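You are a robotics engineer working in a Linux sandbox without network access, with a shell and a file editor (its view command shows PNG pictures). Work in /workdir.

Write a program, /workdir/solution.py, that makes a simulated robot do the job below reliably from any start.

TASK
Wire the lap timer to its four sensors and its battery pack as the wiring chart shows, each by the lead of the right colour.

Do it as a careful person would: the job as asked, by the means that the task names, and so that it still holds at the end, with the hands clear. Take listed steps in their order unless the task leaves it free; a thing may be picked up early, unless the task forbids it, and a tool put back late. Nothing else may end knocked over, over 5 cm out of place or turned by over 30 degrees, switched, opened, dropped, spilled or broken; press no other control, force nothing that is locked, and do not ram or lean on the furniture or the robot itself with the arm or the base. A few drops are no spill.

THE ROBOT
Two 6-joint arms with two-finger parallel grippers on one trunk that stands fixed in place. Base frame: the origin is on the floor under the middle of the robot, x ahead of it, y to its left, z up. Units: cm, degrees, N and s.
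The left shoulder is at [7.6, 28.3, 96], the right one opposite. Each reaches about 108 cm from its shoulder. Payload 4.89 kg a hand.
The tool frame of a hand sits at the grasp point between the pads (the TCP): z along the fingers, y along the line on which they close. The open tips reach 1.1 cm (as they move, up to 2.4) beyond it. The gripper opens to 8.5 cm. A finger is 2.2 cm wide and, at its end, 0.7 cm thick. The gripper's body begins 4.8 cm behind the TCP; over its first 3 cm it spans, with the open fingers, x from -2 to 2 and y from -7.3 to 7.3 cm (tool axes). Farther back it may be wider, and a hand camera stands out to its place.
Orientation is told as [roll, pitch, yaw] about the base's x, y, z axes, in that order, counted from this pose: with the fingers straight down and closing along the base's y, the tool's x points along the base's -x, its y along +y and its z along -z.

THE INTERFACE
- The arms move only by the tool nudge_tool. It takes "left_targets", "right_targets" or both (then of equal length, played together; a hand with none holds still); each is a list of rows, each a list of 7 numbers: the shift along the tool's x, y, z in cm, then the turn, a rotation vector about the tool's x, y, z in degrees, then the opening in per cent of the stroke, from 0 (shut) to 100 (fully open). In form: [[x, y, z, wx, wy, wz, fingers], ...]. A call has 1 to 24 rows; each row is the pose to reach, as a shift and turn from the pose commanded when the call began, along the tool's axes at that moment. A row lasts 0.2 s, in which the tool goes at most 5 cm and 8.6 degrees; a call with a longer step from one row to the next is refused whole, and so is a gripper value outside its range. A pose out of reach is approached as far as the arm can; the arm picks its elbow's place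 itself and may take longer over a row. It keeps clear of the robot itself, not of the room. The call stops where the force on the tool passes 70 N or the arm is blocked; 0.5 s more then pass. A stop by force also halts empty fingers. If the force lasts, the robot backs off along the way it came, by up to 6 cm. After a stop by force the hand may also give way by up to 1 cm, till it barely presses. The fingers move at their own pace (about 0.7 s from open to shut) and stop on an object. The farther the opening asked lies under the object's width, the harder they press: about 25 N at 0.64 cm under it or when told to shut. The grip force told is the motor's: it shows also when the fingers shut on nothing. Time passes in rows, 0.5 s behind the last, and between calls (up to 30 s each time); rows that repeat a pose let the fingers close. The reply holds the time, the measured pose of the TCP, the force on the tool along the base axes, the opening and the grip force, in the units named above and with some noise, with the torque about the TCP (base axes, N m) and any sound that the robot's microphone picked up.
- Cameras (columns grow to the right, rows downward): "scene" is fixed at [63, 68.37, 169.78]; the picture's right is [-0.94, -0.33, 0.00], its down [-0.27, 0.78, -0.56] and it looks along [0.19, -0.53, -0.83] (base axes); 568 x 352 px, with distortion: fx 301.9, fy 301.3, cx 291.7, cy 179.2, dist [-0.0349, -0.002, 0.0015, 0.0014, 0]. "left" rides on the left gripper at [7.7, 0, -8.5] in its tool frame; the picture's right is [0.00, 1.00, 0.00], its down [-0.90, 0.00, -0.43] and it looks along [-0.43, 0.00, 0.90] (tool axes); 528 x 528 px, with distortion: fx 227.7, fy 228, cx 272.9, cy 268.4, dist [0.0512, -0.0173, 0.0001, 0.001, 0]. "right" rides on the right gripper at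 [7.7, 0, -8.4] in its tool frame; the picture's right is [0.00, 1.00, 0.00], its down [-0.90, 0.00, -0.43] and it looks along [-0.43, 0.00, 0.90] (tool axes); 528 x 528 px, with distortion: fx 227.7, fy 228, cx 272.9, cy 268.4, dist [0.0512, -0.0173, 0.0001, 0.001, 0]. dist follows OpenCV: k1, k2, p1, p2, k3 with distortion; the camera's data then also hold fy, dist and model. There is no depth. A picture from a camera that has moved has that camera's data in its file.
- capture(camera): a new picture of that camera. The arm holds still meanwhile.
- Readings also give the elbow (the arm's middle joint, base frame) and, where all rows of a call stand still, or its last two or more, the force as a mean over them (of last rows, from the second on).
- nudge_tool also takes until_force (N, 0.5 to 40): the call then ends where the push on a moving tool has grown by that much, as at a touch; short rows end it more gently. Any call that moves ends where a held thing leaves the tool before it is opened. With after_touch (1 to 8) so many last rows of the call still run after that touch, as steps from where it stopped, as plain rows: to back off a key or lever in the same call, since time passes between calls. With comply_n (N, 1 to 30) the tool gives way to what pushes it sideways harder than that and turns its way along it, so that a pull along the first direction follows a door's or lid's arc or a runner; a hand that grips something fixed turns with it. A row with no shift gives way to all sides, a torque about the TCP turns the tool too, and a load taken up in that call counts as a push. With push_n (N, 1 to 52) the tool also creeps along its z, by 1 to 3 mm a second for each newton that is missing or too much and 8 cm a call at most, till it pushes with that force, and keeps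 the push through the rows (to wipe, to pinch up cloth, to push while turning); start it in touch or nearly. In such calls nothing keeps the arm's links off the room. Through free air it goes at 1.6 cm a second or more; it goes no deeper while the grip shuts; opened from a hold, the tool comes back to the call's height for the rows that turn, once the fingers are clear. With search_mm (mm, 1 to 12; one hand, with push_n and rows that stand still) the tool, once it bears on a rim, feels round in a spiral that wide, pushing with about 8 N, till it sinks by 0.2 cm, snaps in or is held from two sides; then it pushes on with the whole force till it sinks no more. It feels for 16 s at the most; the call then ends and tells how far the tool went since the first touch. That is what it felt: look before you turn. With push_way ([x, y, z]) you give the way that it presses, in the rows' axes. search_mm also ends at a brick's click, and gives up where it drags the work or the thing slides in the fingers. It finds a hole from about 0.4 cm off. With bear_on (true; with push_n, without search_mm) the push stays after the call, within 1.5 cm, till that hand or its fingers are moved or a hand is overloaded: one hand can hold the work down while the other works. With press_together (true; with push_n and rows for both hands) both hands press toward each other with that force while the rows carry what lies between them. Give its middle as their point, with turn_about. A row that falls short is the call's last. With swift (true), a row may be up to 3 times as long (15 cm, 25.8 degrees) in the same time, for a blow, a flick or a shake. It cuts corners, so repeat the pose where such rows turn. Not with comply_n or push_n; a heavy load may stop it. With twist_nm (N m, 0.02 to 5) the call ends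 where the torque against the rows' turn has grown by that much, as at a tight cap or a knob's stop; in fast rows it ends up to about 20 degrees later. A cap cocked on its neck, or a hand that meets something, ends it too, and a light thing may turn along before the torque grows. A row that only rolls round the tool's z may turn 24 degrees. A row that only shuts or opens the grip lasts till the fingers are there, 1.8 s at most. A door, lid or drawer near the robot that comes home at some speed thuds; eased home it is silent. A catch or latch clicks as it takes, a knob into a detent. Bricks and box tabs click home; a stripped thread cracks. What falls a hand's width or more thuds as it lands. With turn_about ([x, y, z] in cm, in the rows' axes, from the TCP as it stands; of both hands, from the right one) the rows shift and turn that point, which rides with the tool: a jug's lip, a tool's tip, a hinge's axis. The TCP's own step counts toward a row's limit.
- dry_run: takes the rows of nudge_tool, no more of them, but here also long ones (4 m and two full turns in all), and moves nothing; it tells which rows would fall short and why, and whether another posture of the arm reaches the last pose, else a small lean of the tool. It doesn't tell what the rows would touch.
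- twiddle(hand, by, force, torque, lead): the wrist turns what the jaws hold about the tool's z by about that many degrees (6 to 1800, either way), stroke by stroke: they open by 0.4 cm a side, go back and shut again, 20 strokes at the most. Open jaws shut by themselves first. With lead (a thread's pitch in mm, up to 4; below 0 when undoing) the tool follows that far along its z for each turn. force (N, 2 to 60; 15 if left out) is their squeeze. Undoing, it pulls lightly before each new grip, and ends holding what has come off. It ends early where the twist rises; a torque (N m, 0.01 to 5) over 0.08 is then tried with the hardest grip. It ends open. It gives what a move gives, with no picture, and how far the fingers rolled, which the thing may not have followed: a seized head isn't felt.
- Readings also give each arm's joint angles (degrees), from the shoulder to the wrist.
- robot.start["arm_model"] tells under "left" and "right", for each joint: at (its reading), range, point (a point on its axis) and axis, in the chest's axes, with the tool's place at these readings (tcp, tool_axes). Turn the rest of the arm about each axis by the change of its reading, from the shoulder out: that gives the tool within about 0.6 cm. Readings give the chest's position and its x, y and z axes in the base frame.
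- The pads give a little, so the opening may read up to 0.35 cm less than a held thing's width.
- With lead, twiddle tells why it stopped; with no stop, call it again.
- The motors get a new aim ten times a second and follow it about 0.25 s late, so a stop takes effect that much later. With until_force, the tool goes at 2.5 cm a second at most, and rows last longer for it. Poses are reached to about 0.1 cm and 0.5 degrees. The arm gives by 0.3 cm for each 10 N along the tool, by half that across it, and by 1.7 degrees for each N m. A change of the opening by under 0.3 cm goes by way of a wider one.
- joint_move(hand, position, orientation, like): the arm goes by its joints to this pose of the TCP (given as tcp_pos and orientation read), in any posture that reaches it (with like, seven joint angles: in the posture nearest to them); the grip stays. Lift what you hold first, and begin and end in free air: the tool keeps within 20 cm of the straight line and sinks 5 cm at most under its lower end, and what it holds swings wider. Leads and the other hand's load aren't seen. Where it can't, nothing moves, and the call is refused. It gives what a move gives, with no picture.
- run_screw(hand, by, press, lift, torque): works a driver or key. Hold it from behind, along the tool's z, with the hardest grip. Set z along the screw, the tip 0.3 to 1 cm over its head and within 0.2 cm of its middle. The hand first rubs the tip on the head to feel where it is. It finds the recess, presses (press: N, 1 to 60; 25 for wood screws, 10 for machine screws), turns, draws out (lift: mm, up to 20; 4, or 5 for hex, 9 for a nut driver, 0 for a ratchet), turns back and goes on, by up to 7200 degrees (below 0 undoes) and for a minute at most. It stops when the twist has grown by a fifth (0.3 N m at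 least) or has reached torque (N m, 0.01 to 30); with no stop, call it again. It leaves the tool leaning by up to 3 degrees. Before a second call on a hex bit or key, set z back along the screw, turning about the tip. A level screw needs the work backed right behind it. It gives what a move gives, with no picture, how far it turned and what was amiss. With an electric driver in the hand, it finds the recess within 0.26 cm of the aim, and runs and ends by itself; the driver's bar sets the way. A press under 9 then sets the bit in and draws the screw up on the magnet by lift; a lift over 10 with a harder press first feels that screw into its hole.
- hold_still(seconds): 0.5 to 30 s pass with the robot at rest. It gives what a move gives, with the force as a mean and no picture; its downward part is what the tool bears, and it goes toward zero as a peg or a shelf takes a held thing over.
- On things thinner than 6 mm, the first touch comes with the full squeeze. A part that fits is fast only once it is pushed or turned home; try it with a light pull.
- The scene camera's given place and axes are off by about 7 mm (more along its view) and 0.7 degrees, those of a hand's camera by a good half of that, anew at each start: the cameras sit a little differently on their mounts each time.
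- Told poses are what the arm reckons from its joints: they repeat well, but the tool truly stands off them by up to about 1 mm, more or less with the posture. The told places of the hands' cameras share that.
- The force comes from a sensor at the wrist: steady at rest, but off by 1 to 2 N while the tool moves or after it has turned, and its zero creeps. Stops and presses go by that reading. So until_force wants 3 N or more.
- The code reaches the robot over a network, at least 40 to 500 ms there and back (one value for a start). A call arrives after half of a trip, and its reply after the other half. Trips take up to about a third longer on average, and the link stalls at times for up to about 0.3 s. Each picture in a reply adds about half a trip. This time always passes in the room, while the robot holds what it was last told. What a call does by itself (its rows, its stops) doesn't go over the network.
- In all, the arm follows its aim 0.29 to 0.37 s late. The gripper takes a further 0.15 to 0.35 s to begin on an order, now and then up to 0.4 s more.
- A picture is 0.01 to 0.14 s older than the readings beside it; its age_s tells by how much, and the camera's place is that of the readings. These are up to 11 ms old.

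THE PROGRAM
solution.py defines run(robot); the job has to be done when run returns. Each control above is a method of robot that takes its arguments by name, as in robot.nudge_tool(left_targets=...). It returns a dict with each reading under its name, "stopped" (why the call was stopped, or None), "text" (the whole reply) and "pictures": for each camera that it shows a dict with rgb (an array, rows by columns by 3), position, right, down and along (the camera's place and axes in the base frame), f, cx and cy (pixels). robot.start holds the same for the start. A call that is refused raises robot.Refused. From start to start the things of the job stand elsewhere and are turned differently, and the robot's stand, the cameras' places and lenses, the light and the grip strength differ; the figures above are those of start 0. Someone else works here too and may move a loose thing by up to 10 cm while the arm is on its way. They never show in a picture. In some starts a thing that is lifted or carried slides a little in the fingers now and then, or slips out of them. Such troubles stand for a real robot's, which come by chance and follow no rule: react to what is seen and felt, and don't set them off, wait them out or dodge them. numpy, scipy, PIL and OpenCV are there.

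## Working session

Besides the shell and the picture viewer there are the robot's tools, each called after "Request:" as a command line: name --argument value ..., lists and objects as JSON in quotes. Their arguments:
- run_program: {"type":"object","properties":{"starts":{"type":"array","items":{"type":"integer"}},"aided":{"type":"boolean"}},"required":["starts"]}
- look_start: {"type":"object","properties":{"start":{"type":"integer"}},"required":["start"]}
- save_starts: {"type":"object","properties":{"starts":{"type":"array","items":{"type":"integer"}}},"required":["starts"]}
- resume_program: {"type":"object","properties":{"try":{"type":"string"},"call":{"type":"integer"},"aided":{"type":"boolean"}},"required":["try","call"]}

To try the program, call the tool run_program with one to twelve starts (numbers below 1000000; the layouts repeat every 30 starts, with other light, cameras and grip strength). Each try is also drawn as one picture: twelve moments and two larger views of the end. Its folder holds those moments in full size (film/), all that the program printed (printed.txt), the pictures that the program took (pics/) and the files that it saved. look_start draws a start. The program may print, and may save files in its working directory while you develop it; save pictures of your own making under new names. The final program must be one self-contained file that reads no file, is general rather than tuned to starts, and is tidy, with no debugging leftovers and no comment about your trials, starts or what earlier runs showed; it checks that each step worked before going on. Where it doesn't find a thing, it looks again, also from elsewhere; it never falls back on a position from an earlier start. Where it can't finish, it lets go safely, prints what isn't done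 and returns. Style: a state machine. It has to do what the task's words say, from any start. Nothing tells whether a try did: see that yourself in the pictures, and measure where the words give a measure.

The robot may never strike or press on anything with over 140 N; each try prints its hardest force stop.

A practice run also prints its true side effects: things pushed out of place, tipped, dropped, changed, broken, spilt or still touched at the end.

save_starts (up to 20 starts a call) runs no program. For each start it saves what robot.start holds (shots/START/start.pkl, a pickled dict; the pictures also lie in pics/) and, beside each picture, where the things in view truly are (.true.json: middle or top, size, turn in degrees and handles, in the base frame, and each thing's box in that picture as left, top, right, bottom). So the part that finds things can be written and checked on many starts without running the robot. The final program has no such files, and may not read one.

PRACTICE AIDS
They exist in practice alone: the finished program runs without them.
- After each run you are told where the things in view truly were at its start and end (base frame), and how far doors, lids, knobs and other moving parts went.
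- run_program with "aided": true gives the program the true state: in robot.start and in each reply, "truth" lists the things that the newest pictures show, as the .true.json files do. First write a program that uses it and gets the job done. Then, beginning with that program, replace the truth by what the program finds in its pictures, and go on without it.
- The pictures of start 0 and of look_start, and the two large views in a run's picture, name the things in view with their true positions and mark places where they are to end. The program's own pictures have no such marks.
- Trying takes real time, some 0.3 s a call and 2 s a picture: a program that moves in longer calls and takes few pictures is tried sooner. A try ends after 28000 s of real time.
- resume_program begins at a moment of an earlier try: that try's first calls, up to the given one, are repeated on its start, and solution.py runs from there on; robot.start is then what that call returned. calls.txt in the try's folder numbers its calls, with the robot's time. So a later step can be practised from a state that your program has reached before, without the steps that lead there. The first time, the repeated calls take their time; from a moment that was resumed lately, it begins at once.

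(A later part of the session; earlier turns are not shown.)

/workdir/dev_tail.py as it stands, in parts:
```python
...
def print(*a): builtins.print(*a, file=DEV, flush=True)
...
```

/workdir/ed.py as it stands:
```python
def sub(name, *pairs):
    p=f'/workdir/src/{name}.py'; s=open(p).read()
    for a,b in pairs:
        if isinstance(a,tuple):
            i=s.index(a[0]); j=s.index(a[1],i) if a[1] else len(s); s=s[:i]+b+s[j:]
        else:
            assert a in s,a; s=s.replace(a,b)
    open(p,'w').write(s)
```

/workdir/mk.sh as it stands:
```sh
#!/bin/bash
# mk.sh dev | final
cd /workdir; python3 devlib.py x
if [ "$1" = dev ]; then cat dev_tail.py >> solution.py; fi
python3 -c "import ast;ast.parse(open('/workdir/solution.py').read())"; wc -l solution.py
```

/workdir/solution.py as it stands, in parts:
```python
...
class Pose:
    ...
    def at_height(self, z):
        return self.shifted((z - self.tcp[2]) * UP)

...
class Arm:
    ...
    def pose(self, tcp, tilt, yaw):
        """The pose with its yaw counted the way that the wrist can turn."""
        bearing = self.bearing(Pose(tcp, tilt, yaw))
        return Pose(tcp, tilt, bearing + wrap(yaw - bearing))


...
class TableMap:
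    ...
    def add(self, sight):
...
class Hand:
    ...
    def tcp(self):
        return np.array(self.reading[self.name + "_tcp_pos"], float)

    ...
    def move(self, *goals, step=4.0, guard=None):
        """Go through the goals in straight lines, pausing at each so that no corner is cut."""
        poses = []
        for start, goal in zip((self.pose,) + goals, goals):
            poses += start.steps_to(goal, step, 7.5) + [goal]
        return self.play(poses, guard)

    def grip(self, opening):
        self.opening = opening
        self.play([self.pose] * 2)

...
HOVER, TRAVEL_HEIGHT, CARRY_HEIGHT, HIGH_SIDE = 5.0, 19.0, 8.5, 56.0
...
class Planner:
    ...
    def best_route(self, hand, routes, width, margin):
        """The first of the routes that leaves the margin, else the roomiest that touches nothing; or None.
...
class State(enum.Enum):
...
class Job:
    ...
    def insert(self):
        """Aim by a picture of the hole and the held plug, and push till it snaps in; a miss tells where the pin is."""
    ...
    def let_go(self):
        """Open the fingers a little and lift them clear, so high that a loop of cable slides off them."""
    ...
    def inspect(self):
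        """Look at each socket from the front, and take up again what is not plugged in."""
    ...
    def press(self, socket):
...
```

```bash
cd /workdir; cat src/e_space.py; diff <(cat tmp/final_v2.py) <(./mk.sh final >/dev/null; cat solution.py) | head -220; cp tmp/final_v2.py solution.py
```

```text
# ---------------------------------------------------------------- where the hands can go

WRIST_BACK, WRIST_LINK, WRIST_OFFSET, ARM_STRETCH, WRIST_ROLL = 24.2, 10.0, 13.3, 80.3, 163.0


@dataclass
class Pose:
    """A place of the TCP, with the fingers leaning by tilt toward the heading yaw (not wrapped)."""
    tcp: np.ndarray
    tilt: float
    yaw: float

    def axes(self):
        return leaning(self.tilt, self.yaw)

    def shifted(self, shift):
        return Pose(self.tcp + shift, self.tilt, self.yaw)

    def at_height(self, z):
        return self.shifted((z - self.tcp[2]) * UP)

    def steps_to(self, goal, length, angle):
        """Poses from here to the goal, at most so far apart."""
        turn = np.hypot(goal.tilt - self.tilt, goal.yaw - self.yaw)
        count = max(1, int(np.ceil(max(np.linalg.norm(goal.tcp - self.tcp) / length, turn / angle))))
        return [Pose(self.tcp + share * (goal.tcp - self.tcp), self.tilt + share * (goal.tilt - self.tilt),
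                     self.yaw + share * (goal.yaw - self.yaw)) for share in np.arange(1, count + 1) / count]


@dataclass
class Solid:
    """A convex body: the points p with normals @ p <= offsets."""
    normals: np.ndarray
    offsets: np.ndarray

    @classmethod
    def block(cls, origin, yaw, depths, sides, heights):
        axes = np.array([heading(yaw), heading(yaw + 90), UP])
        bounds = np.array([depths, sides, heights], float) + (axes @ origin)[:, None]
        return cls(np.vstack([-axes, axes]), np.r_[-bounds[:, 0], bounds[:, 1]])

    def distance(self, points):
        return (points @ self.normals.T - self.offsets).max(axis=-1)

    def hides(self, eye, rays, margin):
        rates = rays @ self.normals.T
        crossings = (self.offsets + margin - self.normals @ eye) / np.where(rates == 0, 1e-9, rates)
        enters = np.where(rates < 0, crossings, 0.0).max(axis=-1)
        return enters < np.where(rates >= 0, crossings, np.inf).min(axis=-1)


class Space:
    """What stands on the table: the devices, the chart, and the plugs that are in their sockets."""

    def __init__(self, row, chart):
        self.row, self.chart, self.plugged = row, chart, {}
        foot = row.point(0, 0, 0)
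        self.devices = [Solid.block(foot, row.yaw, (0, 5), (-9, 9), (0, 11.3))]
        for side in row.local(row.boxes)[:, 1]:
            self.devices += [Solid.block(foot, row.yaw, (0, 5), (side - 2.75, side + 2.75), (0, 7)),
                             Solid.block(foot, row.yaw, (1.2, 3.8), (side - 1.6, side + 1.6), (7, 12))]
        depth, width, height = CHART_SIZE
        stand = Solid.block(chart[:3], chart[3], (-depth / 2, depth / 2), (-width / 2, width / 2), (-1, height))
        lean = np.radians(CHART_LEAN)
        normal = np.sin(lean) * UP - np.cos(lean) * heading(chart[3])
        self.stand = Solid(np.vstack([stand.normals, normal]),
                           np.r_[stand.offsets, normal @ on_chart(chart, 0.0, 0.0)[0]])

    @property
    def solids(self):
        bounds = (BOOT_END - BARREL_END, 0), (-0.7, 0.7), (-0.7, 0.7)
        plugs = [Solid.block(self.row.sockets[index], self.row.yaw, *bounds) for index in self.plugged]
        return self.devices + plugs + [self.stand]

    def distance(self, points):
        """How far points are from the nearest solid; the loose chart is given a wider berth."""
        return np.min([solid.distance(points) - (1.0 if solid is self.stand else 0.0) for solid in self.solids], axis=0)

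    def room(self, arm, poses, width, spare=0.0):
        """The least gap that the hand and its wrist leave in these poses; below zero if one is out of reach."""
        hand, balls = hand_balls(width), []
        for pose in poses:
            wrist = arm.wrist(pose, spare)
            if wrist is None:
                return -100.0
            balls += [np.c_[pose.tcp + hand[:, :3] @ pose.axes.T, hand[:, 3]], np.c_[wrist, np.full(len(wrist), 6.5)]]
        balls = np.vstack(balls)
        return float((self.distance(balls[:, :3]) - balls[:, 3]).min())


@dataclass
class Arm:
    """An arm's reach: side is 1 for the left and -1 for the right, base the point that it swings round."""
    side: int
    base: np.ndarray

    def bearing(self, pose):
        offset = pose.tcp - WRIST_BACK * pose.axes[:, 2] - self.base
        return yaw_of(offset) + self.side * np.degrees(np.arcsin(min(1.0, WRIST_OFFSET / np.hypot(*offset[:2]))))

    def wrist(self, pose, spare=0.0):
        """The three joints of the wrist in a pose, or None unless it is in reach with so much to spare."""
        bearing = self.bearing(pose)
        across = heading(bearing + 90)
        last = pose.tcp - WRIST_BACK * pose.axes[:, 2]
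        middle = last - WRIST_LINK * unit(np.cross(pose.axes[:, 2], across))
        first = middle + self.side * WRIST_OFFSET * across
        if np.linalg.norm(first - self.base) > ARM_STRETCH - spare or abs(pose.yaw - bearing) > WRIST_ROLL - 5 * spare:
            return None
        return np.array([first, middle, last])

    def reaches(self, pose, spare=0.0):
        return self.wrist(pose, spare) is not None

    def pose(self, tcp, tilt, yaw):
        """The pose with its yaw counted the way that the wrist can turn."""
        bearing = self.bearing(Pose(tcp, tilt, yaw))
        return Pose(tcp, tilt, bearing + wrap(yaw - bearing))
571a572,573
> # How steeply a plug may stand on its pin where its cable holds up its tail; only a near picture tells.
> PITCHES = (0, 15, 20, 25, 30, 35, 40)
578c580,581
<     yaw: float
---
>     axis: np.ndarray
>     pitch: int
581a585,588
>     def yaw(self):
>         return yaw_of(self.axis)
> 
>     @property
583c590
<         return self.middle + np.outer((-1.8, -0.9, 0, 0.9, 1.8), heading(self.yaw))
---
>         return self.middle + np.outer((-1.8, -0.9, 0, 0.9, 1.8), self.axis)
608,609c615,616
<     def __init__(self, view, space):
<         self.view, self.space = view, space
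---
>     def __init__(self, view, space, pitches=(0,)):
>         self.view, self.space, self.pitches = view, space, pitches
655,659c662,673
<     def plug_scores(self, colour, places, gap):
<         """How much the picture looks as if a plug lay on the table at these places (x, y, yaw)."""
<         turn = np.radians(places[..., 2])
<         axes = np.stack([np.cos(turn), np.sin(turn), 0 * turn], -1)
<         middles = np.concatenate([places[..., :2], 0 * places[..., 2:] + self.space.row.table + BARREL_RADIUS], -1)
---
>     def lying(self, places, pitch):
>         """Middles and axes of plugs with a pitch that are seen where flat ones at these places (x, y, yaw) would be."""
>         turn, sine, cosine = np.radians(places[..., 2]), np.sin(np.radians(pitch)), np.cos(np.radians(pitch))
>         axes = np.stack([cosine * np.cos(turn), cosine * np.sin(turn), 0 * turn - sine], -1)
>         flat = np.concatenate([places[..., :2], 0 * places[..., 2:] + self.space.row.table + BARREL_RADIUS], -1)
>         rise = max(BARREL_RADIUS * cosine + BARREL_END * sine, 0.2 * cosine + PIN_END * sine) - BARREL_RADIUS
>         back = self.view.position - flat
>         return flat + rise * back / back[..., 2:], axes
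> 
>     def plug_scores(self, colour, places, pitch, gap):
>         """How much the picture looks as if a plug lay on the table at these places."""
>         middles, axes = self.lying(places, pitch)
665c679
<         return 0.55 * edges + sample(dark, spine) @ SPINE_DARK + sample(share, spine) @ SPINE_COLOUR
---
>         return 0.55 * edges + sample(dark, spine) @ SPINE_DARK + sample(share, spine) @ SPINE_COLOUR - 0.002 * pitch
667c681
<     def best_place(self, colour, place, gap, step, count, turns):
---
>     def best_place(self, colour, place, pitch, gap, step, count, turns):
670c684,694
<         return places[self.plug_scores(colour, places, gap).argmax()]
---
>         return places[self.plug_scores(colour, places, pitch, gap).argmax()]
> 
>     def fitted_plugs(self, colour, seed):
>         """The plugs that best fit a patch of colour: for each pitch, pointing one way and the other."""
>         for pitch in self.pitches:
>             rough = self.best_place(colour, np.r_[seed[:2], 0.0], pitch, 0.3, 0.35, 3, np.arange(-180, 180, 15))
>             for turn in (0, 180):
>                 place = self.best_place(colour, rough + [0, 0, turn], pitch, 0.2, 0.15, 3, np.arange(-15, 16, 5))
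>                 place = self.best_place(colour, place, pitch, 0.15, 0.05, 2, np.arange(-4, 5, 2))
>                 score = float(self.plug_scores(colour, place[None], pitch, 0.22)[0])
>                 yield Plug(colour, *self.lying(place, pitch), pitch, score)
688,694c712
<             rough = self.best_place(colour, np.r_[seeds[index, :2], 0.0], 0.3, 0.35, 3, np.arange(-180, 180, 15))
<             for turn in (0, 180):
<                 place = self.best_place(colour, rough + [0, 0, turn], 0.2, 0.15, 3, np.arange(-15, 16, 5))
<                 place = self.best_place(colour, place, 0.15, 0.05, 2, np.arange(-4, 5, 2))
<                 middle = np.r_[place[:2], self.space.row.table + BARREL_RADIUS]
<                 score = float(self.plug_scores(colour, place[None], 0.22)[0])
<                 found.append(Plug(colour, middle, wrap(place[2]), score))
---
>             found.append(max(self.fitted_plugs(colour, seeds[index]), key=lambda plug: plug.score))
702c720
<         if all(np.linalg.norm(plug.spine[:, None] - other.spine, axis=2).min() > 0.8 for other in kept):
---
>         if all(np.linalg.norm((plug.spine[:, None] - other.spine)[..., :2], axis=2).min() > 0.8 for other in kept):
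725,726c743,744
<             outline, outward = barrel_outline(plug.middle, heading(plug.yaw), view.position)
<             pin = plug.middle + (PIN_END + 0.3) * heading(plug.yaw)
---
>             outline, outward = barrel_outline(plug.middle, plug.axis, view.position)
>             pin = plug.middle + (PIN_END + 0.3) * plug.axis
983c1001
<                     direct = not backward and self.can_insert(hand, tilt, socket)
---
>                     direct = not backward and self.can_insert(hand, tilt + plug.pitch, socket)
985,986c1003,1004
<                     cost = (min(clutter, 8) + 3 * (not direct) + backward + abs(tilt - 20) / 20 + 0.5 * (opening < 2.5)
<                             + 0.3 * (hand.arm.side * plug.middle[1] < 0) + 3 * stretched)
---
>                     cost = (min(clutter, 8) + 3 * (not direct) + backward + abs(tilt + plug.pitch - 20) / 20
>                             + 0.5 * (opening < 2.5) + 0.3 * (hand.arm.side * plug.middle[1] < 0) + 3 * stretched)
991,992c1009,1010
<     def cable_grasps(self, table, colour, end):
<         """The ways to take a cable, the nearest to the end that is to be moved first."""
---
>     def cable_grasps(self, table, colour, end, allowed):
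>         """The ways to take a cable with at most the allowed clutter, the nearest to the end to be moved first."""
1003c1021,1022
<             if table.clutter(bead, yaw, 0.7, 2.2) > 0.5:
---
>             widths = [width for width in (2.6, 1.4) if table.clutter(bead, yaw, 0.7, width / 2 + 0.9) <= allowed]
>             if not widths:
1008c1027
<                 opening = 2.6 + abs(skew) / 60
---
>                 opening = widths[0] + abs(skew) / 60
1052,1053c1071,1075
<         costs = (8 - np.minimum(bare, 8) + 0.15 * np.abs(np.abs(spans) - (LEAD_LENGTH - 16))
<                  + 0.06 * np.linalg.norm(spots - grasp.point, axis=1) + self.edge_risk(spots))
---
>         ways = np.outer(np.sign(spans), self.row.leftward)
>         bare_below = table.at(table.bare_round(grasp.colour), spots - 9 * ways)
>         costs = (self.edge_risk(spots) - np.minimum(bare_below, 6) - 0.5 * np.minimum(bare, 6)
>                  + 0.15 * np.abs(np.abs(spans) - (LEAD_LENGTH - 16))
>                  + 0.06 * np.linalg.norm(spots - grasp.point, axis=1))
1056c1078
<             along = np.sign(spans[index]) * self.row.leftward
---
>             along = ways[index]
1176a1199
>     SEAT = enum.auto()
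1188c1211
<     TRIES_PER_LEAD, PUSHES, INSPECTIONS = 20, 4, 4
---
>     TRIES_PER_LEAD, PUSHES, INSPECTIONS = 25, 4, 4
1392c1415,1416
<         lying = (grasp for grasp in self.planner.cable_grasps(self.table, self.colour, end) if not self.doubt(grasp))
---
>         grasps = self.planner.cable_grasps(self.table, self.colour, end, 0.5 + self.tries[self.colour] // 8)
>         lying = itertools.filterfalse(self.doubt, grasps)
1413c1437
<             near.add(Sight(hand.look(), self.space))
---
>             near.add(Sight(hand.look(), self.space, PITCHES))
1469c1493,1495
<         self.held = Held((grasp.point - hand.pose.tcp) @ hand.pose.axes * [1, 0, 1], grasp.pose.tilt)
---
>         if grasp.plug:
>             middle = (grasp.point - hand.pose.tcp) @ hand.pose.axes * [1, 0, 1]
>             self.held = Held(middle, grasp.pose.tilt + grasp.plug.pitch)
1540c1566
<                 return State.LET_GO
---
>                 return State.SEAT
1552c1578
<         """Push the pin at a hole, and on if it sticks half-way in or has not met the end; whether it snapped in."""
---
>         """Push the pin at a hole, and on if it sticks half-way in; whether it snapped in."""
1556,1560c1582,1583
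<         met_end = not hand.move(self.before_socket(hole, -2.0), step=0.16, guard=17.0)
<         snapped = hand.heard("snap")
<         if snapped and not met_end:
<             hand.move(hand.pose.shifted(1.5 * self.row.inward), step=0.16, guard=12.0)
<         elif not snapped and -1.2 < self.gap_to(hole) < -0.45:
---
>         hand.move(self.before_socket(hole, -2.0), step=0.16, guard=17.0)
>         if not hand.heard("snap") and -1.2 < self.gap_to(hole) < -0.45:
1562c1585,1600
<         return snapped or hand.heard("snap")
---
>         return hand.heard("snap")
> 
>     def push_home(self):
>         """Shut the fingers on a plug in its socket and push it on; whether it met the socket's end."""
>         hand = self.hand
>         hand.grip(0.0)
>         return hand.width > 1.1 and not hand.move(hand.pose.shifted(2.0 * self.row.inward), step=0.16, guard=17.0)
> 
>     def seat(self):
>         """Let the plug straighten itself in the socket, since a tilted one stops short, and push it home."""
>         hand = self.hand
>         hand.grip(2.2)
>         hand.move(hand.pose.shifted(-0.3 * self.row.inward))
>         if not self.push_home():
>             self.strained.add(self.grasp.socket)
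>         return State.LET_GO
1621,1624c1659
<         pressed = False
<         if hand.move(pose, step=0.5, guard=5.0):
<             hand.grip(0.0)
<             pressed = hand.width > 1.1 and not hand.move(pose.shifted(2.0 * self.row.inward), step=0.16, guard=17.0)
---
>         pressed = hand.move(pose, step=0.5, guard=5.0) and self.push_home()
```

```bash
cd /workdir; cat > tmp/e1.py <<'EOF'
import sys; sys.path.insert(0,'/workdir')
from ed import sub
sub('i_job',
 (('    def let_go(self):','    def inspect(self):'),
'''    def let_go(self):
        """Open the fingers a little and lift them clear, so high that a loop of cable slides off them."""
        hand = self.hand
        hand.grip(max(2.2, hand.opening))
        low, high = (hand.pose.at_height(max(hand.pose.tcp[2], self.row.table + rise)) for rise in (10, TRAVEL_HEIGHT))
        route = self.planner.best_route(hand, [[high]], hand.opening, 0.0) or [low]
        if not hand.move(*route, step=1.5, guard=4.5):
            self.strained.update(self.space.plugged)
            hand.move(*route, step=1.5)
        return State.SURVEY

'''),
 ('''            if not self.press(socket):
                print(f"{colour} lead: a plug could not be pressed home again")
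''','''            if not self.press(socket):
                self.strained.add(socket)
'''),
 ('''        print("Not done: the " + ", ".join(undone) + " lead(s)." if undone else "All five leads are plugged in.")
''','''        print("Not done: the " + ", ".join(undone) + " lead(s)." if undone else "All five leads are plugged in.")
        for socket in self.strained:
            if socket in self.space.plugged:
                print(f"{self.space.plugged[socket]} lead: a plug was drawn at and could not be pressed home again.")
'''))
EOF
python3 tmp/e1.py; awk 'length>120' src/*.py; ./mk.sh final; grep -n "strained" solution.py
```

```text
1682 solution.py
1217:        self.label_views, self.failures, self.strained = [], [], set()
1532:            self.strained.update(self.space.plugged)
1534:            self.strained.update(self.space.plugged.keys() & self.wiring[self.colour])
1599:            self.strained.add(self.grasp.socket)
1624:            self.strained.update(self.space.plugged)
1643:            self.strained.update(self.space.plugged)
1644:        return State.PRESS_HOME if self.strained else State.FINISH
1648:        sockets, self.strained = self.space.plugged.keys() & self.strained, set()
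1653:                self.strained.add(socket)
1675:        for socket in self.strained:
```

```bash
cd /workdir; cat > tmp/e2.py <<'EOF'
import sys; sys.path.insert(0,'/workdir')
from ed import sub
sub('i_job',
 ('''        for socket in self.strained:
            if socket in self.space.plugged:
                print(f"{self.space.plugged[socket]} lead: a plug was drawn at and could not be pressed home again.")
''','''        for socket in self.strained:
            if socket in self.space.plugged:
                print(f"Not sure: a plug of the {self.space.plugged[socket]} lead may not be fully home.")
'''),
 ("TRIES_PER_LEAD, PUSHES, INSPECTIONS = 25, 4, 4","TRIES_PER_LEAD, PUSHES, INSPECTIONS = 25, 4, 5"))
EOF
python3 tmp/e2.py; awk 'length>120' src/*.py; ./mk.sh final; python3 -m pyflakes solution.py 2>&1 | head; cp solution.py tmp/final_v3.py; ls runs | tail -5; cat t_calls.py t_out.py
```

```text
1682 solution.py
python3.13: No module named pyflakes
034_start26
034_start29
034_start3
034_start323
035_start323
from devlib import *
np.set_printoptions(linewidth=200,precision=2,suppress=True)
d=load(sys.argv[1])
for n in range(int(sys.argv[2]),int(sys.argv[3])):
    e=d['by'][n]; r=e['reading']
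    if 'pic' in e:
        print(n,'pic',e['state'],[ (t['centre'],t['yaw'],t['tilt']) for t in e['truth'] or [] if t['name']==e['colour']+' plug']); continue
    h='left' if 'left_targets' in e['kw'] else 'right'
    print(n,e['state'],h[0],np.array(r[h+'_tcp_pos']),np.array(r[h+'_orientation']).round(),np.array(r[h+'_ft_force']),r[h+'_width'],(r['stopped'] or '')[:18],*[l for l in r['text'].splitlines() if 'heard' in l])
# plugs in sockets whose depth changes, from the truth in the logs
from devlib import *
np.set_printoptions(precision=2,suppress=True)
for run in sys.argv[1:]:
    d=load(run); last={}; front=d['Row'].ports[2][0]; prev=0
    for e in d['log']:
        if 'pic' in e and e['truth'] and e['state']!='insert':
            for x in e['truth']:
                if 'plug' in x['name'] and 'centre' in x and x['centre'][2]>77.2 and abs(x['centre'][0]-front+1.4)<0.9:
                    k=(x['name'],round(x['centre'][1]/1.7)); v=x['centre'][0]
                    if (k in last and abs(v-last[k][0])>0.15) or (k not in last and round(v,1)%5<0.45): print(run,last.get(k),e['n'],e['state'],x['name'],x['centre'])
                    last[k]=(v,e['n'])
```

Request:
run_program --starts '[610,611,612,613,614,615]'

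```text
start 610: the program ran to its end; ended at 1173 s after 362 calls; force stops 0; side effects: none; picture: runs/036_start610/film.png
truly, at the start (base frame, cm): blue lead middle [96.2, -42.8, 74.3]; blue plug middle [108.3, -35.9, 74.7], turned -72.0 degrees; blue plug middle [110.1, -41.4, 74.7], turned -72.0 degrees; red lead middle [85.3, 17.7, 74.3]; red plug middle [97.6, 19.1, 74.7], turned -74.0 degrees; red plug middle [99.2, 13.5, 74.7], turned -74.0 degrees; white lead middle [77.1, 34.2, 74.3]; white plug middle [87.2, 43.9, 74.7], turned -58.0 degrees; white plug middle [90.3, 38.9, 74.7], turned -58.0 degrees; green lead middle [91.2, 22.2, 74.3]; green plug middle [104.8, 24.8, 74.7], turned -93.0 degrees; green plug middle [104.5, 18.9, 74.7], turned -93.0 degrees; yellow lead middle [86.0, -37.7, 74.3]; yellow plug middle [97.3, -28.6, 74.7], turned -81.0 degrees; yellow plug middle [98.3, -34.3, 74.7], turned -81.0 degrees
truly, at the end (base frame, cm): blue lead middle [68.4, 6.2, 75.5]; blue plug middle [80.6, 0.8, 77.6], turned -90.0 degrees; blue plug middle [80.6, 13.0, 77.6], turned -89.0 degrees; red lead middle [69.0, -10.1, 76.4]; red plug middle [80.6, -2.6, 77.6], turned -90.0 degrees; red plug middle [80.6, -19.5, 77.6], turned 90.0 degrees; white lead middle [68.3, -0.1, 75.4]; white plug middle [80.6, -6.0, 77.6], turned -90.0 degrees; white plug middle [80.6, 6.5, 77.6], turned -90.0 degrees; green lead middle [70.5, -21.3, 76.4]; green plug middle [80.6, -9.4, 77.6], turned -90.0 degrees; green plug middle [80.6, -32.5, 77.6], turned 89.0 degrees; yellow lead middle [70.2, -16.0, 76.4]; yellow plug middle [80.6, -12.8, 77.6], turned -90.0 degrees; yellow plug middle [80.6, -26.0, 77.6], turned -90.0 degrees
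red lead: the fingers shut to 0.04 cm
All five leads are plugged in.

start 611: the program ran to its end; ended at 950 s after 304 calls; force stops 0; side effects: none; picture: runs/036_start611/film.png
truly, at the start (base frame, cm): blue lead middle [90.6, -53.6, 74.3]; blue plug middle [101.7, -45.2, 74.7], turned -65.0 degrees; blue plug middle [104.2, -50.4, 74.7], turned -65.0 degrees; red lead middle [87.1, 22.5, 74.3]; red plug middle [99.1, 25.3, 74.7], turned -67.0 degrees; red plug middle [101.4, 20.0, 74.7], turned -67.0 degrees; white lead middle [86.6, 54.6, 74.3]; white plug middle [100.5, 53.3, 74.7], turned -108.0 degrees; white plug middle [98.8, 47.7, 74.7], turned -108.0 degrees; green lead middle [83.0, 41.6, 74.3]; green plug middle [96.6, 38.4, 74.7], turned -115.0 degrees; green plug middle [94.1, 33.2, 74.7], turned -115.0 degrees; yellow lead middle [82.3, -35.4, 74.3]; yellow plug middle [91.2, -24.5, 74.7], turned -59.0 degrees; yellow plug middle [94.2, -29.4, 74.7], turned -59.0 degrees
truly, at the end (base frame, cm): blue lead middle [69.8, 7.6, 76.4]; blue plug middle [80.6, 5.8, 77.6], turned -90.0 degrees; blue plug middle [80.6, 18.0, 77.6], turned -90.0 degrees; red lead middle [70.1, -1.9, 76.6]; red plug middle [80.6, 2.4, 77.6], turned -90.0 degrees; red plug middle [80.6, -14.5, 77.6], turned 90.0 degrees; white lead middle [68.5, 3.7, 75.5]; white plug middle [80.6, -1.0, 77.6], turned -90.0 degrees; white plug middle [80.6, 11.5, 77.6], turned -90.0 degrees; green lead middle [70.1, -15.9, 75.7]; green plug middle [80.6, -27.5, 77.6], turned -90.0 degrees; green plug middle [80.6, -4.4, 77.6], turned -89.0 degrees; yellow lead middle [70.2, -11.7, 75.5]; yellow plug middle [80.6, -7.8, 77.6], turned -90.0 degrees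; yellow plug middle [80.6, -21.0, 77.6], turned -90.0 degrees
All five leads are plugged in.

start 612: the program ran to its end; ended at 1086 s after 323 calls; force stops 0; side effects: none; picture: runs/036_start612/film.png
truly, at the start (base frame, cm): blue lead middle [96.7, -40.6, 74.3]; blue plug middle [110.6, -41.8, 74.7], turned -107.0 degrees; blue plug middle [109.0, -47.4, 74.7], turned -107.0 degrees; red lead middle [77.9, 36.5, 74.3]; red plug middle [91.8, 36.1, 74.7], turned -104.0 degrees; red plug middle [90.5, 30.4, 74.7], turned -103.0 degrees; white lead middle [93.1, 40.6, 74.3]; white plug middle [104.4, 45.1, 74.7], turned -56.0 degrees; white plug middle [107.6, 40.3, 74.7], turned -56.0 degrees; green lead middle [85.9, 30.5, 74.4]; green plug middle [99.3, 33.4, 74.7], turned -90.0 degrees; green plug middle [99.8, 27.8, 74.7], turned -91.0 degrees; yellow lead middle [85.4, -37.2, 74.4]; yellow plug middle [95.9, -28.1, 74.7], turned -61.0 degrees; yellow plug middle [98.8, -33.2, 74.7], turned -63.0 degrees
truly, at the end (base frame, cm): blue lead middle [68.2, 12.3, 76.4]; blue plug middle [80.6, 18.0, 77.6], turned 89.0 degrees; blue plug middle [80.6, 5.8, 77.6], turned -90.0 degrees; red lead middle [69.3, -5.9, 75.2]; red plug middle [80.6, -14.5, 77.6], turned -90.0 degrees; red plug middle [80.6, 2.4, 77.6], turned -90.0 degrees; white lead middle [71.1, 10.1, 76.1]; white plug middle [80.6, 11.5, 77.6], turned -90.0 degrees; white plug middle [80.6, -1.0, 77.6], turned -90.0 degrees; green lead middle [70.0, -15.4, 75.8]; green plug middle [80.6, -27.5, 77.6], turned -90.0 degrees; green plug middle [80.6, -4.4, 77.6], turned -90.0 degrees; yellow lead middle [68.9, -14.3, 75.4]; yellow plug middle [80.6, -21.0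, 77.6], turned -90.0 degrees; yellow plug middle [80.6, -7.8, 77.6], turned 90.0 degrees
white lead: it slipped in the fingers
All five leads are plugged in.

start 613: the program ran to its end; ended at 1136 s after 330 calls; force stops 0; side effects: none; picture: runs/036_start613/film.png
truly, at the start (base frame, cm): blue lead middle [98.1, -43.9, 74.3]; blue plug middle [112.0, -40.2, 74.7], turned -99.0 degrees; blue plug middle [111.1, -45.9, 74.7], turned -99.0 degrees; red lead middle [89.3, 17.0, 76.8]; red plug middle [101.9, 20.7, 74.7], turned -84.0 degrees; red plug middle [102.5, 14.9, 74.7], turned -84.0 degrees; white lead middle [82.1, 35.0, 74.3]; white plug middle [94.1, 43.3, 74.7], turned -59.0 degrees; white plug middle [95.1, 37.5, 74.7], turned -70.0 degrees; green lead middle [93.3, 27.0, 74.3]; green plug middle [106.7, 30.9, 74.7], turned -86.0 degrees; green plug middle [107.4, 25.1, 74.7], turned -86.0 degrees; yellow lead middle [90.4, -38.5, 74.3]; yellow plug middle [103.5, -33.9, 74.7], turned -83.0 degrees; yellow plug middle [104.3, -39.6, 74.7], turned -83.0 degrees
truly, at the end (base frame, cm): blue lead middle [68.3, 5.2, 76.3]; blue plug middle [80.6, 13.0, 77.6], turned 90.0 degrees; blue plug middle [80.6, 0.8, 77.6], turned -90.0 degrees; red lead middle [72.4, -12.2, 77.3]; red plug middle [80.6, -2.6, 77.6], turned -90.0 degrees; red plug middle [80.6, -19.5, 77.6], turned -90.0 degrees; white lead middle [69.4, 1.0, 75.8]; white plug middle [80.6, 6.5, 77.6], turned -90.0 degrees; white plug middle [80.6, -6.0, 77.6], turned 89.0 degrees; green lead middle [69.9, -20.3, 76.9]; green plug middle [80.6, -9.4, 77.6], turned -89.0 degrees; green plug middle [80.6, -32.5, 77.6], turned 90.0 degrees; yellow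 lead middle [72.9, -13.0, 75.3]; yellow plug middle [80.6, -12.8, 77.6], turned -90.0 degrees; yellow plug middle [80.6, -26.0, 77.6], turned -90.0 degrees
All five leads are plugged in.

start 614: the program ran to its end; ended at 994 s after 304 calls; force stops 0; side effects: none; picture: runs/036_start614/film.png
truly, at the start (base frame, cm): blue lead middle [82.3, -51.0, 74.4]; blue plug middle [94.6, -44.8, 74.7], turned -72.0 degrees; blue plug middle [96.5, -50.4, 74.7], turned -76.0 degrees; red lead middle [76.9, 28.3, 74.3]; red plug middle [90.9, 29.6, 74.7], turned -97.0 degrees; red plug middle [90.2, 23.9, 74.7], turned -97.0 degrees; white lead middle [81.3, 49.3, 74.3]; white plug middle [94.6, 53.6, 74.7], turned -84.0 degrees; white plug middle [95.2, 47.8, 74.7], turned -84.0 degrees; green lead middle [88.8, 37.1, 74.3]; green plug middle [101.5, 43.0, 74.7], turned -77.0 degrees; green plug middle [102.8, 37.3, 74.7], turned -77.0 degrees; yellow lead middle [88.9, -46.3, 74.3]; yellow plug middle [98.7, -36.7, 74.7], turned -61.0 degrees; yellow plug middle [102.3, -41.5, 74.7], turned -57.0 degrees
truly, at the end (base frame, cm): blue lead middle [68.3, 11.5, 75.5]; blue plug middle [80.6, 5.8, 77.5], turned -90.0 degrees; blue plug middle [80.6, 18.0, 77.6], turned -90.0 degrees; red lead middle [69.0, -6.6, 76.1]; red plug middle [80.6, 2.4, 77.6], turned -89.0 degrees; red plug middle [80.6, -14.5, 77.6], turned 89.0 degrees; white lead middle [68.3, 5.2, 75.4]; white plug middle [80.6, -1.0, 77.6], turned -90.0 degrees; white plug middle [80.6, 11.5, 77.6], turned -90.0 degrees; green lead middle [70.1, -15.9, 77.0]; green plug middle [80.5, -4.4, 77.5], turned -90.0 degrees; green plug middle [80.6, -27.5, 77.6], turned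 90.0 degrees; yellow lead middle [71.2, -14.6, 76.9]; yellow plug middle [80.6, -21.0, 77.6], turned -90.0 degrees; yellow plug middle [80.6, -7.8, 77.6], turned 90.0 degrees
All five leads are plugged in.

start 615: the program ran to its end; ended at 1004 s after 328 calls; force stops 0; side effects: none; picture: runs/036_start615/film.png
truly, at the start (base frame, cm): blue lead middle [74.8, -50.2, 74.3]; blue plug middle [88.5, -52.9, 74.7], turned -113.0 degrees; blue plug middle [86.2, -58.3, 74.7], turned -113.0 degrees; red lead middle [73.1, 28.2, 74.3]; red plug middle [86.7, 31.6, 74.7], turned -88.0 degrees; red plug middle [86.9, 25.8, 74.7], turned -88.0 degrees; white lead middle [75.9, 42.5, 74.3]; white plug middle [88.9, 47.8, 74.7], turned -80.0 degrees; white plug middle [89.9, 42.1, 74.7], turned -80.0 degrees; green lead middle [93.4, 21.4, 74.3]; green plug middle [104.4, 29.8, 74.7], turned -65.0 degrees; green plug middle [106.8, 24.5, 74.7], turned -65.0 degrees; yellow lead middle [82.8, -38.2, 74.3]; yellow plug middle [96.3, -33.2, 74.7], turned -102.0 degrees; yellow plug middle [95.2, -38.8, 74.7], turned -102.0 degrees
truly, at the end (base frame, cm): blue lead middle [71.4, 12.5, 75.4]; blue plug middle [80.6, 13.0, 77.6], turned -90.0 degrees; blue plug middle [80.6, 0.8, 77.5], turned -90.0 degrees; red lead middle [76.6, -15.5, 75.5]; red plug middle [80.6, -2.6, 77.6], turned -90.0 degrees; red plug middle [80.6, -19.5, 77.6], turned -90.0 degrees; white lead middle [68.3, -0.8, 75.5]; white plug middle [80.6, -6.0, 77.6], turned -90.0 degrees; white plug middle [80.6, 6.5, 77.6], turned -90.0 degrees; green lead middle [71.7, -21.1, 76.9]; green plug middle [80.6, -9.4, 77.6], turned -90.0 degrees; green plug middle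 [80.6, -32.5, 77.6], turned 90.0 degrees; yellow lead middle [71.3, -16.1, 76.4]; yellow plug middle [80.6, -26.0, 77.6], turned -91.0 degrees; yellow plug middle [80.6, -12.8, 77.6], turned 90.0 degrees
All five leads are plugged in.
```

Request:
run_program --starts '[616,617,618,619,620,621]'

```text
start 616: the program ran to its end; ended at 1064 s after 312 calls; force stops 0; side effects: none; picture: runs/037_start616/film.png
truly, at the start (base frame, cm): blue lead middle [73.5, -46.4, 74.3]; blue plug middle [87.1, -43.2, 74.7], turned -89.0 degrees; blue plug middle [87.3, -49.0, 74.7], turned -89.0 degrees; red lead middle [79.5, 22.5, 74.3]; red plug middle [90.8, 29.4, 74.7], turned -58.0 degrees; red plug middle [93.8, 24.5, 74.7], turned -58.0 degrees; white lead middle [86.2, 50.0, 74.3]; white plug middle [99.8, 53.3, 74.7], turned -88.0 degrees; white plug middle [100.0, 47.5, 74.7], turned -88.0 degrees; green lead middle [92.2, 41.8, 74.3]; green plug middle [106.2, 41.5, 74.7], turned -103.0 degrees; green plug middle [104.9, 35.8, 74.7], turned -103.0 degrees; yellow lead middle [93.7, -30.0, 74.3]; yellow plug middle [106.8, -23.8, 74.7], turned -96.0 degrees; yellow plug middle [106.2, -29.6, 74.7], turned -96.0 degrees
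truly, at the end (base frame, cm): blue lead middle [68.4, 11.2, 75.4]; blue plug middle [80.6, 5.8, 77.6], turned -90.0 degrees; blue plug middle [80.6, 18.0, 77.6], turned -90.0 degrees; red lead middle [69.0, -6.1, 75.9]; red plug middle [80.6, 2.4, 77.6], turned -90.0 degrees; red plug middle [80.6, -14.5, 77.6], turned 90.0 degrees; white lead middle [69.1, 1.9, 76.2]; white plug middle [80.6, 11.5, 77.6], turned -90.0 degrees; white plug middle [80.6, -1.0, 77.6], turned -90.0 degrees; green lead middle [70.3, -16.1, 76.5]; green plug middle [80.6, -4.4, 77.6], turned -90.0 degrees; green plug middle [80.6, -27.5, 77.6], turned 90.0 degrees; yellow lead middle [69.7, -12.0, 76.8]; yellow plug middle [80.6, -7.8, 77.5], turned -90.0 degrees; yellow plug middle [80.6, -21.0, 77.6], turned -90.0 degrees
All five leads are plugged in.

start 617: the program ran to its end; ended at 1043 s after 329 calls; force stops 0; side effects: none; picture: runs/037_start617/film.png
truly, at the start (base frame, cm): blue lead middle [83.0, -41.7, 74.3]; blue plug middle [96.2, -46.1, 74.7], turned -120.0 degrees; blue plug middle [93.3, -51.1, 74.7], turned -120.0 degrees; red lead middle [78.9, 30.7, 74.3]; red plug middle [92.8, 29.2, 74.7], turned -108.0 degrees; red plug middle [91.0, 23.7, 74.7], turned -108.0 degrees; white lead middle [96.9, 46.7, 74.3]; white plug middle [110.8, 49.0, 74.7], turned -88.0 degrees; white plug middle [110.4, 43.2, 74.7], turned -91.0 degrees; green lead middle [91.3, 36.1, 74.3]; green plug middle [104.2, 31.9, 74.7], turned -119.0 degrees; green plug middle [102.1, 26.5, 74.7], turned -125.0 degrees; yellow lead middle [96.1, -30.5, 74.3]; yellow plug middle [109.8, -31.8, 74.7], turned -108.0 degrees; yellow plug middle [108.0, -37.3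, 74.7], turned -108.0 degrees
truly, at the end (base frame, cm): blue lead middle [68.3, 12.5, 76.2]; blue plug middle [80.6, 18.0, 77.6], turned 91.0 degrees; blue plug middle [80.6, 5.8, 77.6], turned -90.0 degrees; red lead middle [71.8, -9.9, 75.6]; red plug middle [80.6, 2.4, 77.6], turned -89.0 degrees; red plug middle [80.6, -14.5, 77.6], turned -91.0 degrees; white lead middle [69.0, 9.9, 76.7]; white plug middle [80.6, -1.0, 77.6], turned -90.0 degrees; white plug middle [80.6, 11.5, 77.6], turned -90.0 degrees; green lead middle [70.0, -15.2, 75.6]; green plug middle [80.6, -27.5, 77.6], turned -90.0 degrees; green plug middle [80.6, -4.4, 77.6], turned -89.0 degrees; yellow lead middle [70.6, -14.0, 76.9]; yellow plug middle [80.6, -7.8, 77.6], turned -89.0 degrees; yellow plug middle [80.6, -21.0, 77.6], turned -90.0 degrees
All five leads are plugged in.

start 618: the program ran to its end; ended at 1249 s after 394 calls; force stops 0; side effects: none; picture: runs/037_start618/film.png
truly, at the start (base frame, cm): blue lead middle [96.1, -41.7, 74.3]; blue plug middle [110.0, -42.9, 74.7], turned -107.0 degrees; blue plug middle [108.3, -48.5, 74.7], turned -107.0 degrees; red lead middle [76.2, 23.4, 74.3]; red plug middle [88.9, 27.8, 74.7], turned -74.0 degrees; red plug middle [90.5, 22.3, 74.7], turned -74.0 degrees; white lead middle [84.7, 43.8, 74.3]; white plug middle [96.1, 52.0, 74.7], turned -66.0 degrees; white plug middle [98.4, 46.7, 74.7], turned -66.0 degrees; green lead middle [96.6, 30.0, 74.3]; green plug middle [107.6, 32.8, 74.7], turned -58.0 degrees; green plug middle [110.7, 27.9, 74.7], turned -58.0 degrees; yellow lead middle [94.6, -33.4, 74.4]; yellow plug middle [108.3, -29.3, 74.7], turned -92.0 degrees; yellow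 plug middle [108.1, -35.1, 74.7], turned -92.0 degrees
truly, at the end (base frame, cm): blue lead middle [68.9, 8.2, 76.9]; blue plug middle [80.6, 18.0, 77.6], turned 90.0 degrees; blue plug middle [80.6, 5.8, 77.6], turned -91.0 degrees; red lead middle [69.0, -5.2, 76.1]; red plug middle [80.6, 2.4, 77.6], turned -90.0 degrees; red plug middle [80.6, -14.5, 77.6], turned 90.0 degrees; white lead middle [68.3, 5.2, 76.1]; white plug middle [80.6, 11.5, 77.6], turned -90.0 degrees; white plug middle [80.6, -1.0, 77.6], turned 90.0 degrees; green lead middle [70.5, -16.2, 75.8]; green plug middle [80.6, -27.5, 77.6], turned -90.0 degrees; green plug middle [80.6, -4.4, 77.6], turned -90.0 degrees; yellow lead middle [68.6, -13.6, 75.7]; yellow plug middle [80.6, -21.0, 77.6], turned -90.0 degrees; yellow plug middle [80.6, -7.8, 77.6], turned 90.0 degrees
All five leads are plugged in.

start 619: the program ran to its end; ended at 1029 s after 310 calls; force stops 0; side effects: none; picture: runs/037_start619/film.png
truly, at the start (base frame, cm): blue lead middle [87.0, -48.3, 74.3]; blue plug middle [100.6, -45.4, 74.7], turned -90.0 degrees; blue plug middle [100.6, -51.2, 74.7], turned -90.0 degrees; red lead middle [80.2, 22.5, 74.3]; red plug middle [91.4, 29.4, 74.7], turned -58.0 degrees; red plug middle [94.5, 24.5, 74.7], turned -58.0 degrees; white lead middle [97.2, 38.8, 74.3]; white plug middle [111.2, 37.8, 74.7], turned -106.0 degrees; white plug middle [109.5, 32.2, 74.7], turned -106.0 degrees; green lead middle [77.4, 41.7, 74.3]; green plug middle [91.0, 45.2, 74.7], turned -88.0 degrees; green plug middle [91.2, 39.4, 74.7], turned -88.0 degrees; yellow lead middle [92.4, -33.1, 74.3]; yellow plug middle [106.6, -30.9, 74.7], turned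 -103.0 degrees; yellow plug middle [105.3, -36.6, 74.7], turned -103.0 degrees
truly, at the end (base frame, cm): blue lead middle [68.2, 11.8, 75.8]; blue plug middle [80.6, 18.0, 77.6], turned 89.0 degrees; blue plug middle [80.6, 5.8, 77.5], turned -91.0 degrees; red lead middle [72.8, -8.8, 75.8]; red plug middle [80.6, 2.4, 77.6], turned -90.0 degrees; red plug middle [80.6, -14.5, 77.6], turned -90.0 degrees; white lead middle [68.2, 5.8, 75.6]; white plug middle [80.6, -1.0, 77.6], turned -90.0 degrees; white plug middle [80.6, 11.5, 77.6], turned -90.0 degrees; green lead middle [69.9, -15.6, 76.2]; green plug middle [80.6, -27.5, 77.6], turned -90.0 degrees; green plug middle [80.6, -4.4, 77.6], turned -90.0 degrees; yellow lead middle [69.7, -13.9, 76.8]; yellow plug middle [80.6, -7.8, 77.6], turned -89.0 degrees; yellow plug middle [80.6, -21.0, 77.6], turned -90.0 degrees
All five leads are plugged in.

start 620: the program ran to its end; ended at 1063 s after 304 calls; force stops 0; side effects: none; picture: runs/037_start620/film.png
truly, at the start (base frame, cm): blue lead middle [84.1, -54.0, 74.3]; blue plug middle [95.9, -46.5, 74.7], turned -70.0 degrees; blue plug middle [97.9, -52.0, 74.7], turned -70.0 degrees; red lead middle [78.6, 33.9, 74.3]; red plug middle [92.1, 36.9, 74.7], turned -85.0 degrees; red plug middle [92.4, 31.2, 74.7], turned -90.0 degrees; white lead middle [94.9, 37.8, 74.3]; white plug middle [108.8, 36.0, 74.7], turned -109.0 degrees; white plug middle [106.8, 30.6, 74.7], turned -109.0 degrees; green lead middle [87.8, 41.0, 74.4]; green plug middle [101.7, 43.1, 74.7], turned -93.0 degrees; green plug middle [101.3, 37.2, 74.7], turned -100.0 degrees; yellow lead middle [75.8, -33.7, 74.3]; yellow plug middle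 [89.5, -30.9, 74.7], turned -90.0 degrees; yellow plug middle [89.5, -36.7, 74.7], turned -90.0 degrees
truly, at the end (base frame, cm): blue lead middle [68.4, 11.9, 75.4]; blue plug middle [80.6, 5.8, 77.6], turned -90.0 degrees; blue plug middle [80.6, 18.0, 77.6], turned -90.0 degrees; red lead middle [69.1, -6.4, 75.3]; red plug middle [80.6, -14.5, 77.5], turned -90.0 degrees; red plug middle [80.6, 2.4, 77.6], turned -90.0 degrees; white lead middle [68.3, 5.6, 75.5]; white plug middle [80.6, -1.0, 77.6], turned -90.0 degrees; white plug middle [80.6, 11.5, 77.5], turned -90.0 degrees; green lead middle [70.1, -16.3, 76.7]; green plug middle [80.6, -4.4, 77.6], turned -90.0 degrees; green plug middle [80.6, -27.5, 77.6], turned 89.0 degrees; yellow lead middle [73.3, -7.8, 75.3]; yellow plug middle [80.6, -7.8, 77.6], turned -90.0 degrees; yellow plug middle [80.6, -21.0, 77.5], turned -90.0 degrees
All five leads are plugged in.

start 621: the program ran to its end; ended at 996 s after 321 calls; force stops 0; side effects: none; picture: runs/037_start621/film.png
truly, at the start (base frame, cm): blue lead middle [75.4, -53.3, 74.3]; blue plug middle [86.4, -44.6, 74.7], turned -64.0 degrees; blue plug middle [89.0, -49.8, 74.7], turned -64.0 degrees; red lead middle [84.2, 24.1, 74.3]; red plug middle [98.1, 26.2, 74.7], turned -93.0 degrees; red plug middle [97.7, 20.4, 74.7], turned -93.0 degrees; white lead middle [76.2, 59.7, 74.3]; white plug middle [89.2, 54.4, 74.7], turned -124.0 degrees; white plug middle [85.9, 49.6, 74.7], turned -124.0 degrees; green lead middle [90.7, 31.0, 74.3]; green plug middle [103.5, 32.5, 74.7], turned -79.0 degrees; green plug middle [104.7, 26.8, 74.7], turned -79.0 degrees; yellow lead middle [82.7, -42.0, 74.3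]; yellow plug middle [94.0, -34.4, 74.7], turned -62.0 degrees; yellow plug middle [96.7, -39.5, 74.7], turned -62.0 degrees
truly, at the end (base frame, cm): blue lead middle [68.4, 11.4, 76.6]; blue plug middle [80.6, 18.0, 77.6], turned -101.0 degrees; blue plug middle [80.6, 5.8, 77.6], turned -91.0 degrees; red lead middle [68.9, -6.2, 76.4]; red plug middle [80.6, 2.4, 77.6], turned -90.0 degrees; red plug middle [80.6, -14.5, 77.6], turned 90.0 degrees; white lead middle [70.4, 0.8, 75.6]; white plug middle [80.6, 11.5, 77.6], turned -90.0 degrees; white plug middle [80.6, -1.0, 77.6], turned -90.0 degrees; green lead middle [69.2, -14.8, 76.9]; green plug middle [80.6, -27.5, 77.6], turned -90.0 degrees; green plug middle [80.6, -4.4, 77.6], turned -90.0 degrees; yellow lead middle [68.8, -15.5, 75.9]; yellow plug middle [80.6, -21.0, 77.6], turned -90.0 degrees; yellow plug middle [80.6, -7.8, 77.6], turned -90.0 degrees
blue lead: it slipped in the fingers
All five leads are plugged in.
```

View /workdir/runs/036_start612/film.png

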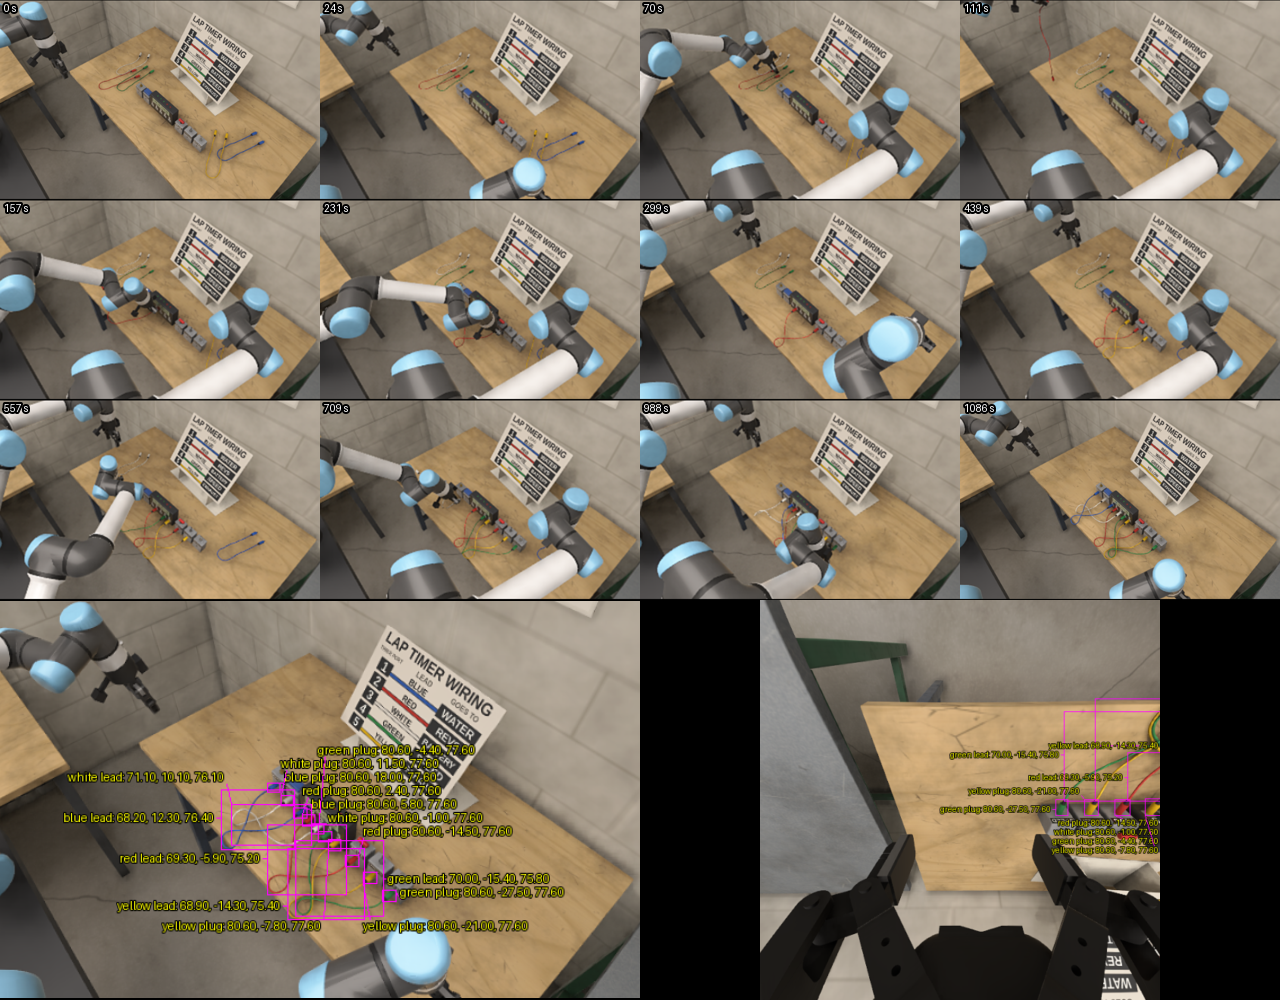

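```bash
cd /workdir; cmp solution.py tmp/final_v3.py && echo same; for r in runs/036_start61* runs/037_start6*; do echo "$r: $(grep -ci thud $r/calls.txt) thud, $(grep -ci '\bpop' $r/calls.txt) pop; $(tr '\n' '|' < $r/printed.txt)"; done; head -c 600 runs/037_start621/calls.txt; echo; ls runs/037_start621 runs/037_start621/film; ls runs/037_start621/pics | tail -12; cat t_fp.py
```

```text
same
runs/036_start610: 0 thud, 0 pop; red lead: the fingers shut to 0.04 cm|All five leads are plugged in.|
runs/036_start611: 0 thud, 0 pop; All five leads are plugged in.|
runs/036_start612: 0 thud, 0 pop; white lead: it slipped in the fingers|All five leads are plugged in.|
runs/036_start613: 0 thud, 0 pop; All five leads are plugged in.|
runs/036_start614: 0 thud, 0 pop; All five leads are plugged in.|
runs/036_start615: 0 thud, 0 pop; All five leads are plugged in.|
runs/037_start616: 0 thud, 0 pop; All five leads are plugged in.|
runs/037_start617: 0 thud, 0 pop; All five leads are plugged in.|
runs/037_start618: 0 thud, 0 pop; All five leads are plugged in.|
runs/037_start619: 0 thud, 0 pop; All five leads are plugged in.|
runs/037_start620: 0 thud, 0 pop; All five leads are plugged in.|
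runs/037_start621: 0 thud, 0 pop; blue lead: it slipped in the fingers|All five leads are plugged in.|
1 2.7 s nudge_tool
2 4.6 s nudge_tool
3 6.3 s nudge_tool
4 6.5 s capture
5 8.6 s nudge_tool
6 8.7 s capture
7 10.5 s nudge_tool
8 10.6 s capture
9 12.7 s nudge_tool
10 14.4 s nudge_tool
11 14.5 s capture
12 16.5 s nudge_tool
13 16.6 s capture
14 18.5 s nudge_tool
15 18.6 s capture
16 20.7 s nudge_tool
17 24.4 s nudge_tool
18 24.6 s capture
19 27.1 s nudge_tool
20 27.2 s capture
21 29.5 s nudge_tool
22 29.6 s capture
23 33.6 s nudge_tool
24 36.1 s nudge_tool
25 36.2 s capture
26 39.4 s nudge_tool
27 43.3 s nudge_tool
28 43.4 s capture
29 48.2 s nudge_tool
30 52.1 s nudge_tool
31 52.2 s capture

runs/037_start621:
calls.txt
film
film.png
pics
printed.txt
solution.py

runs/037_start621/film:
00_0s.png
01_24s.png
02_63s.png
03_116s.png
04_151s.png
05_220s.png
06_287s.png
07_405s.png
08_526s.png
09_655s.png
10_900s.png
11_996s.png
358_left.json
358_left.png
360_left.json
360_left.png
361_right.json
361_right.png
363_left.json
363_left.png
365_left.json
365_left.png
368_right.json
368_right.png
import sys,glob,numpy as np,cv2
from PIL import Image
def pic(run,n,size=400):
    f=glob.glob(f'runs/{run}/pics/{n:03d}_*.png')[0]
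    im=cv2.resize(np.array(Image.open(f).convert('RGB')),(size,size),interpolation=cv2.INTER_AREA)
    im=np.clip(im*1.35,0,255).astype(np.uint8)
    cv2.putText(im,f'{run[-3:]} {f.split("/")[-1][:-4]}',(4,16),0,0.55,(255,255,0),1); return im
ims=[]
for a in sys.argv[1:]:
    run,ns=a.split(':'); ims+=[pic(run,int(n)) for n in ns.split(',')]
while len(ims)%4: ims.append(np.zeros_like(ims[0]))
Image.fromarray(np.vstack([np.hstack(ims[i:i+4]) for i in range(0,len(ims),4)])).save('tmp/a.png')
```

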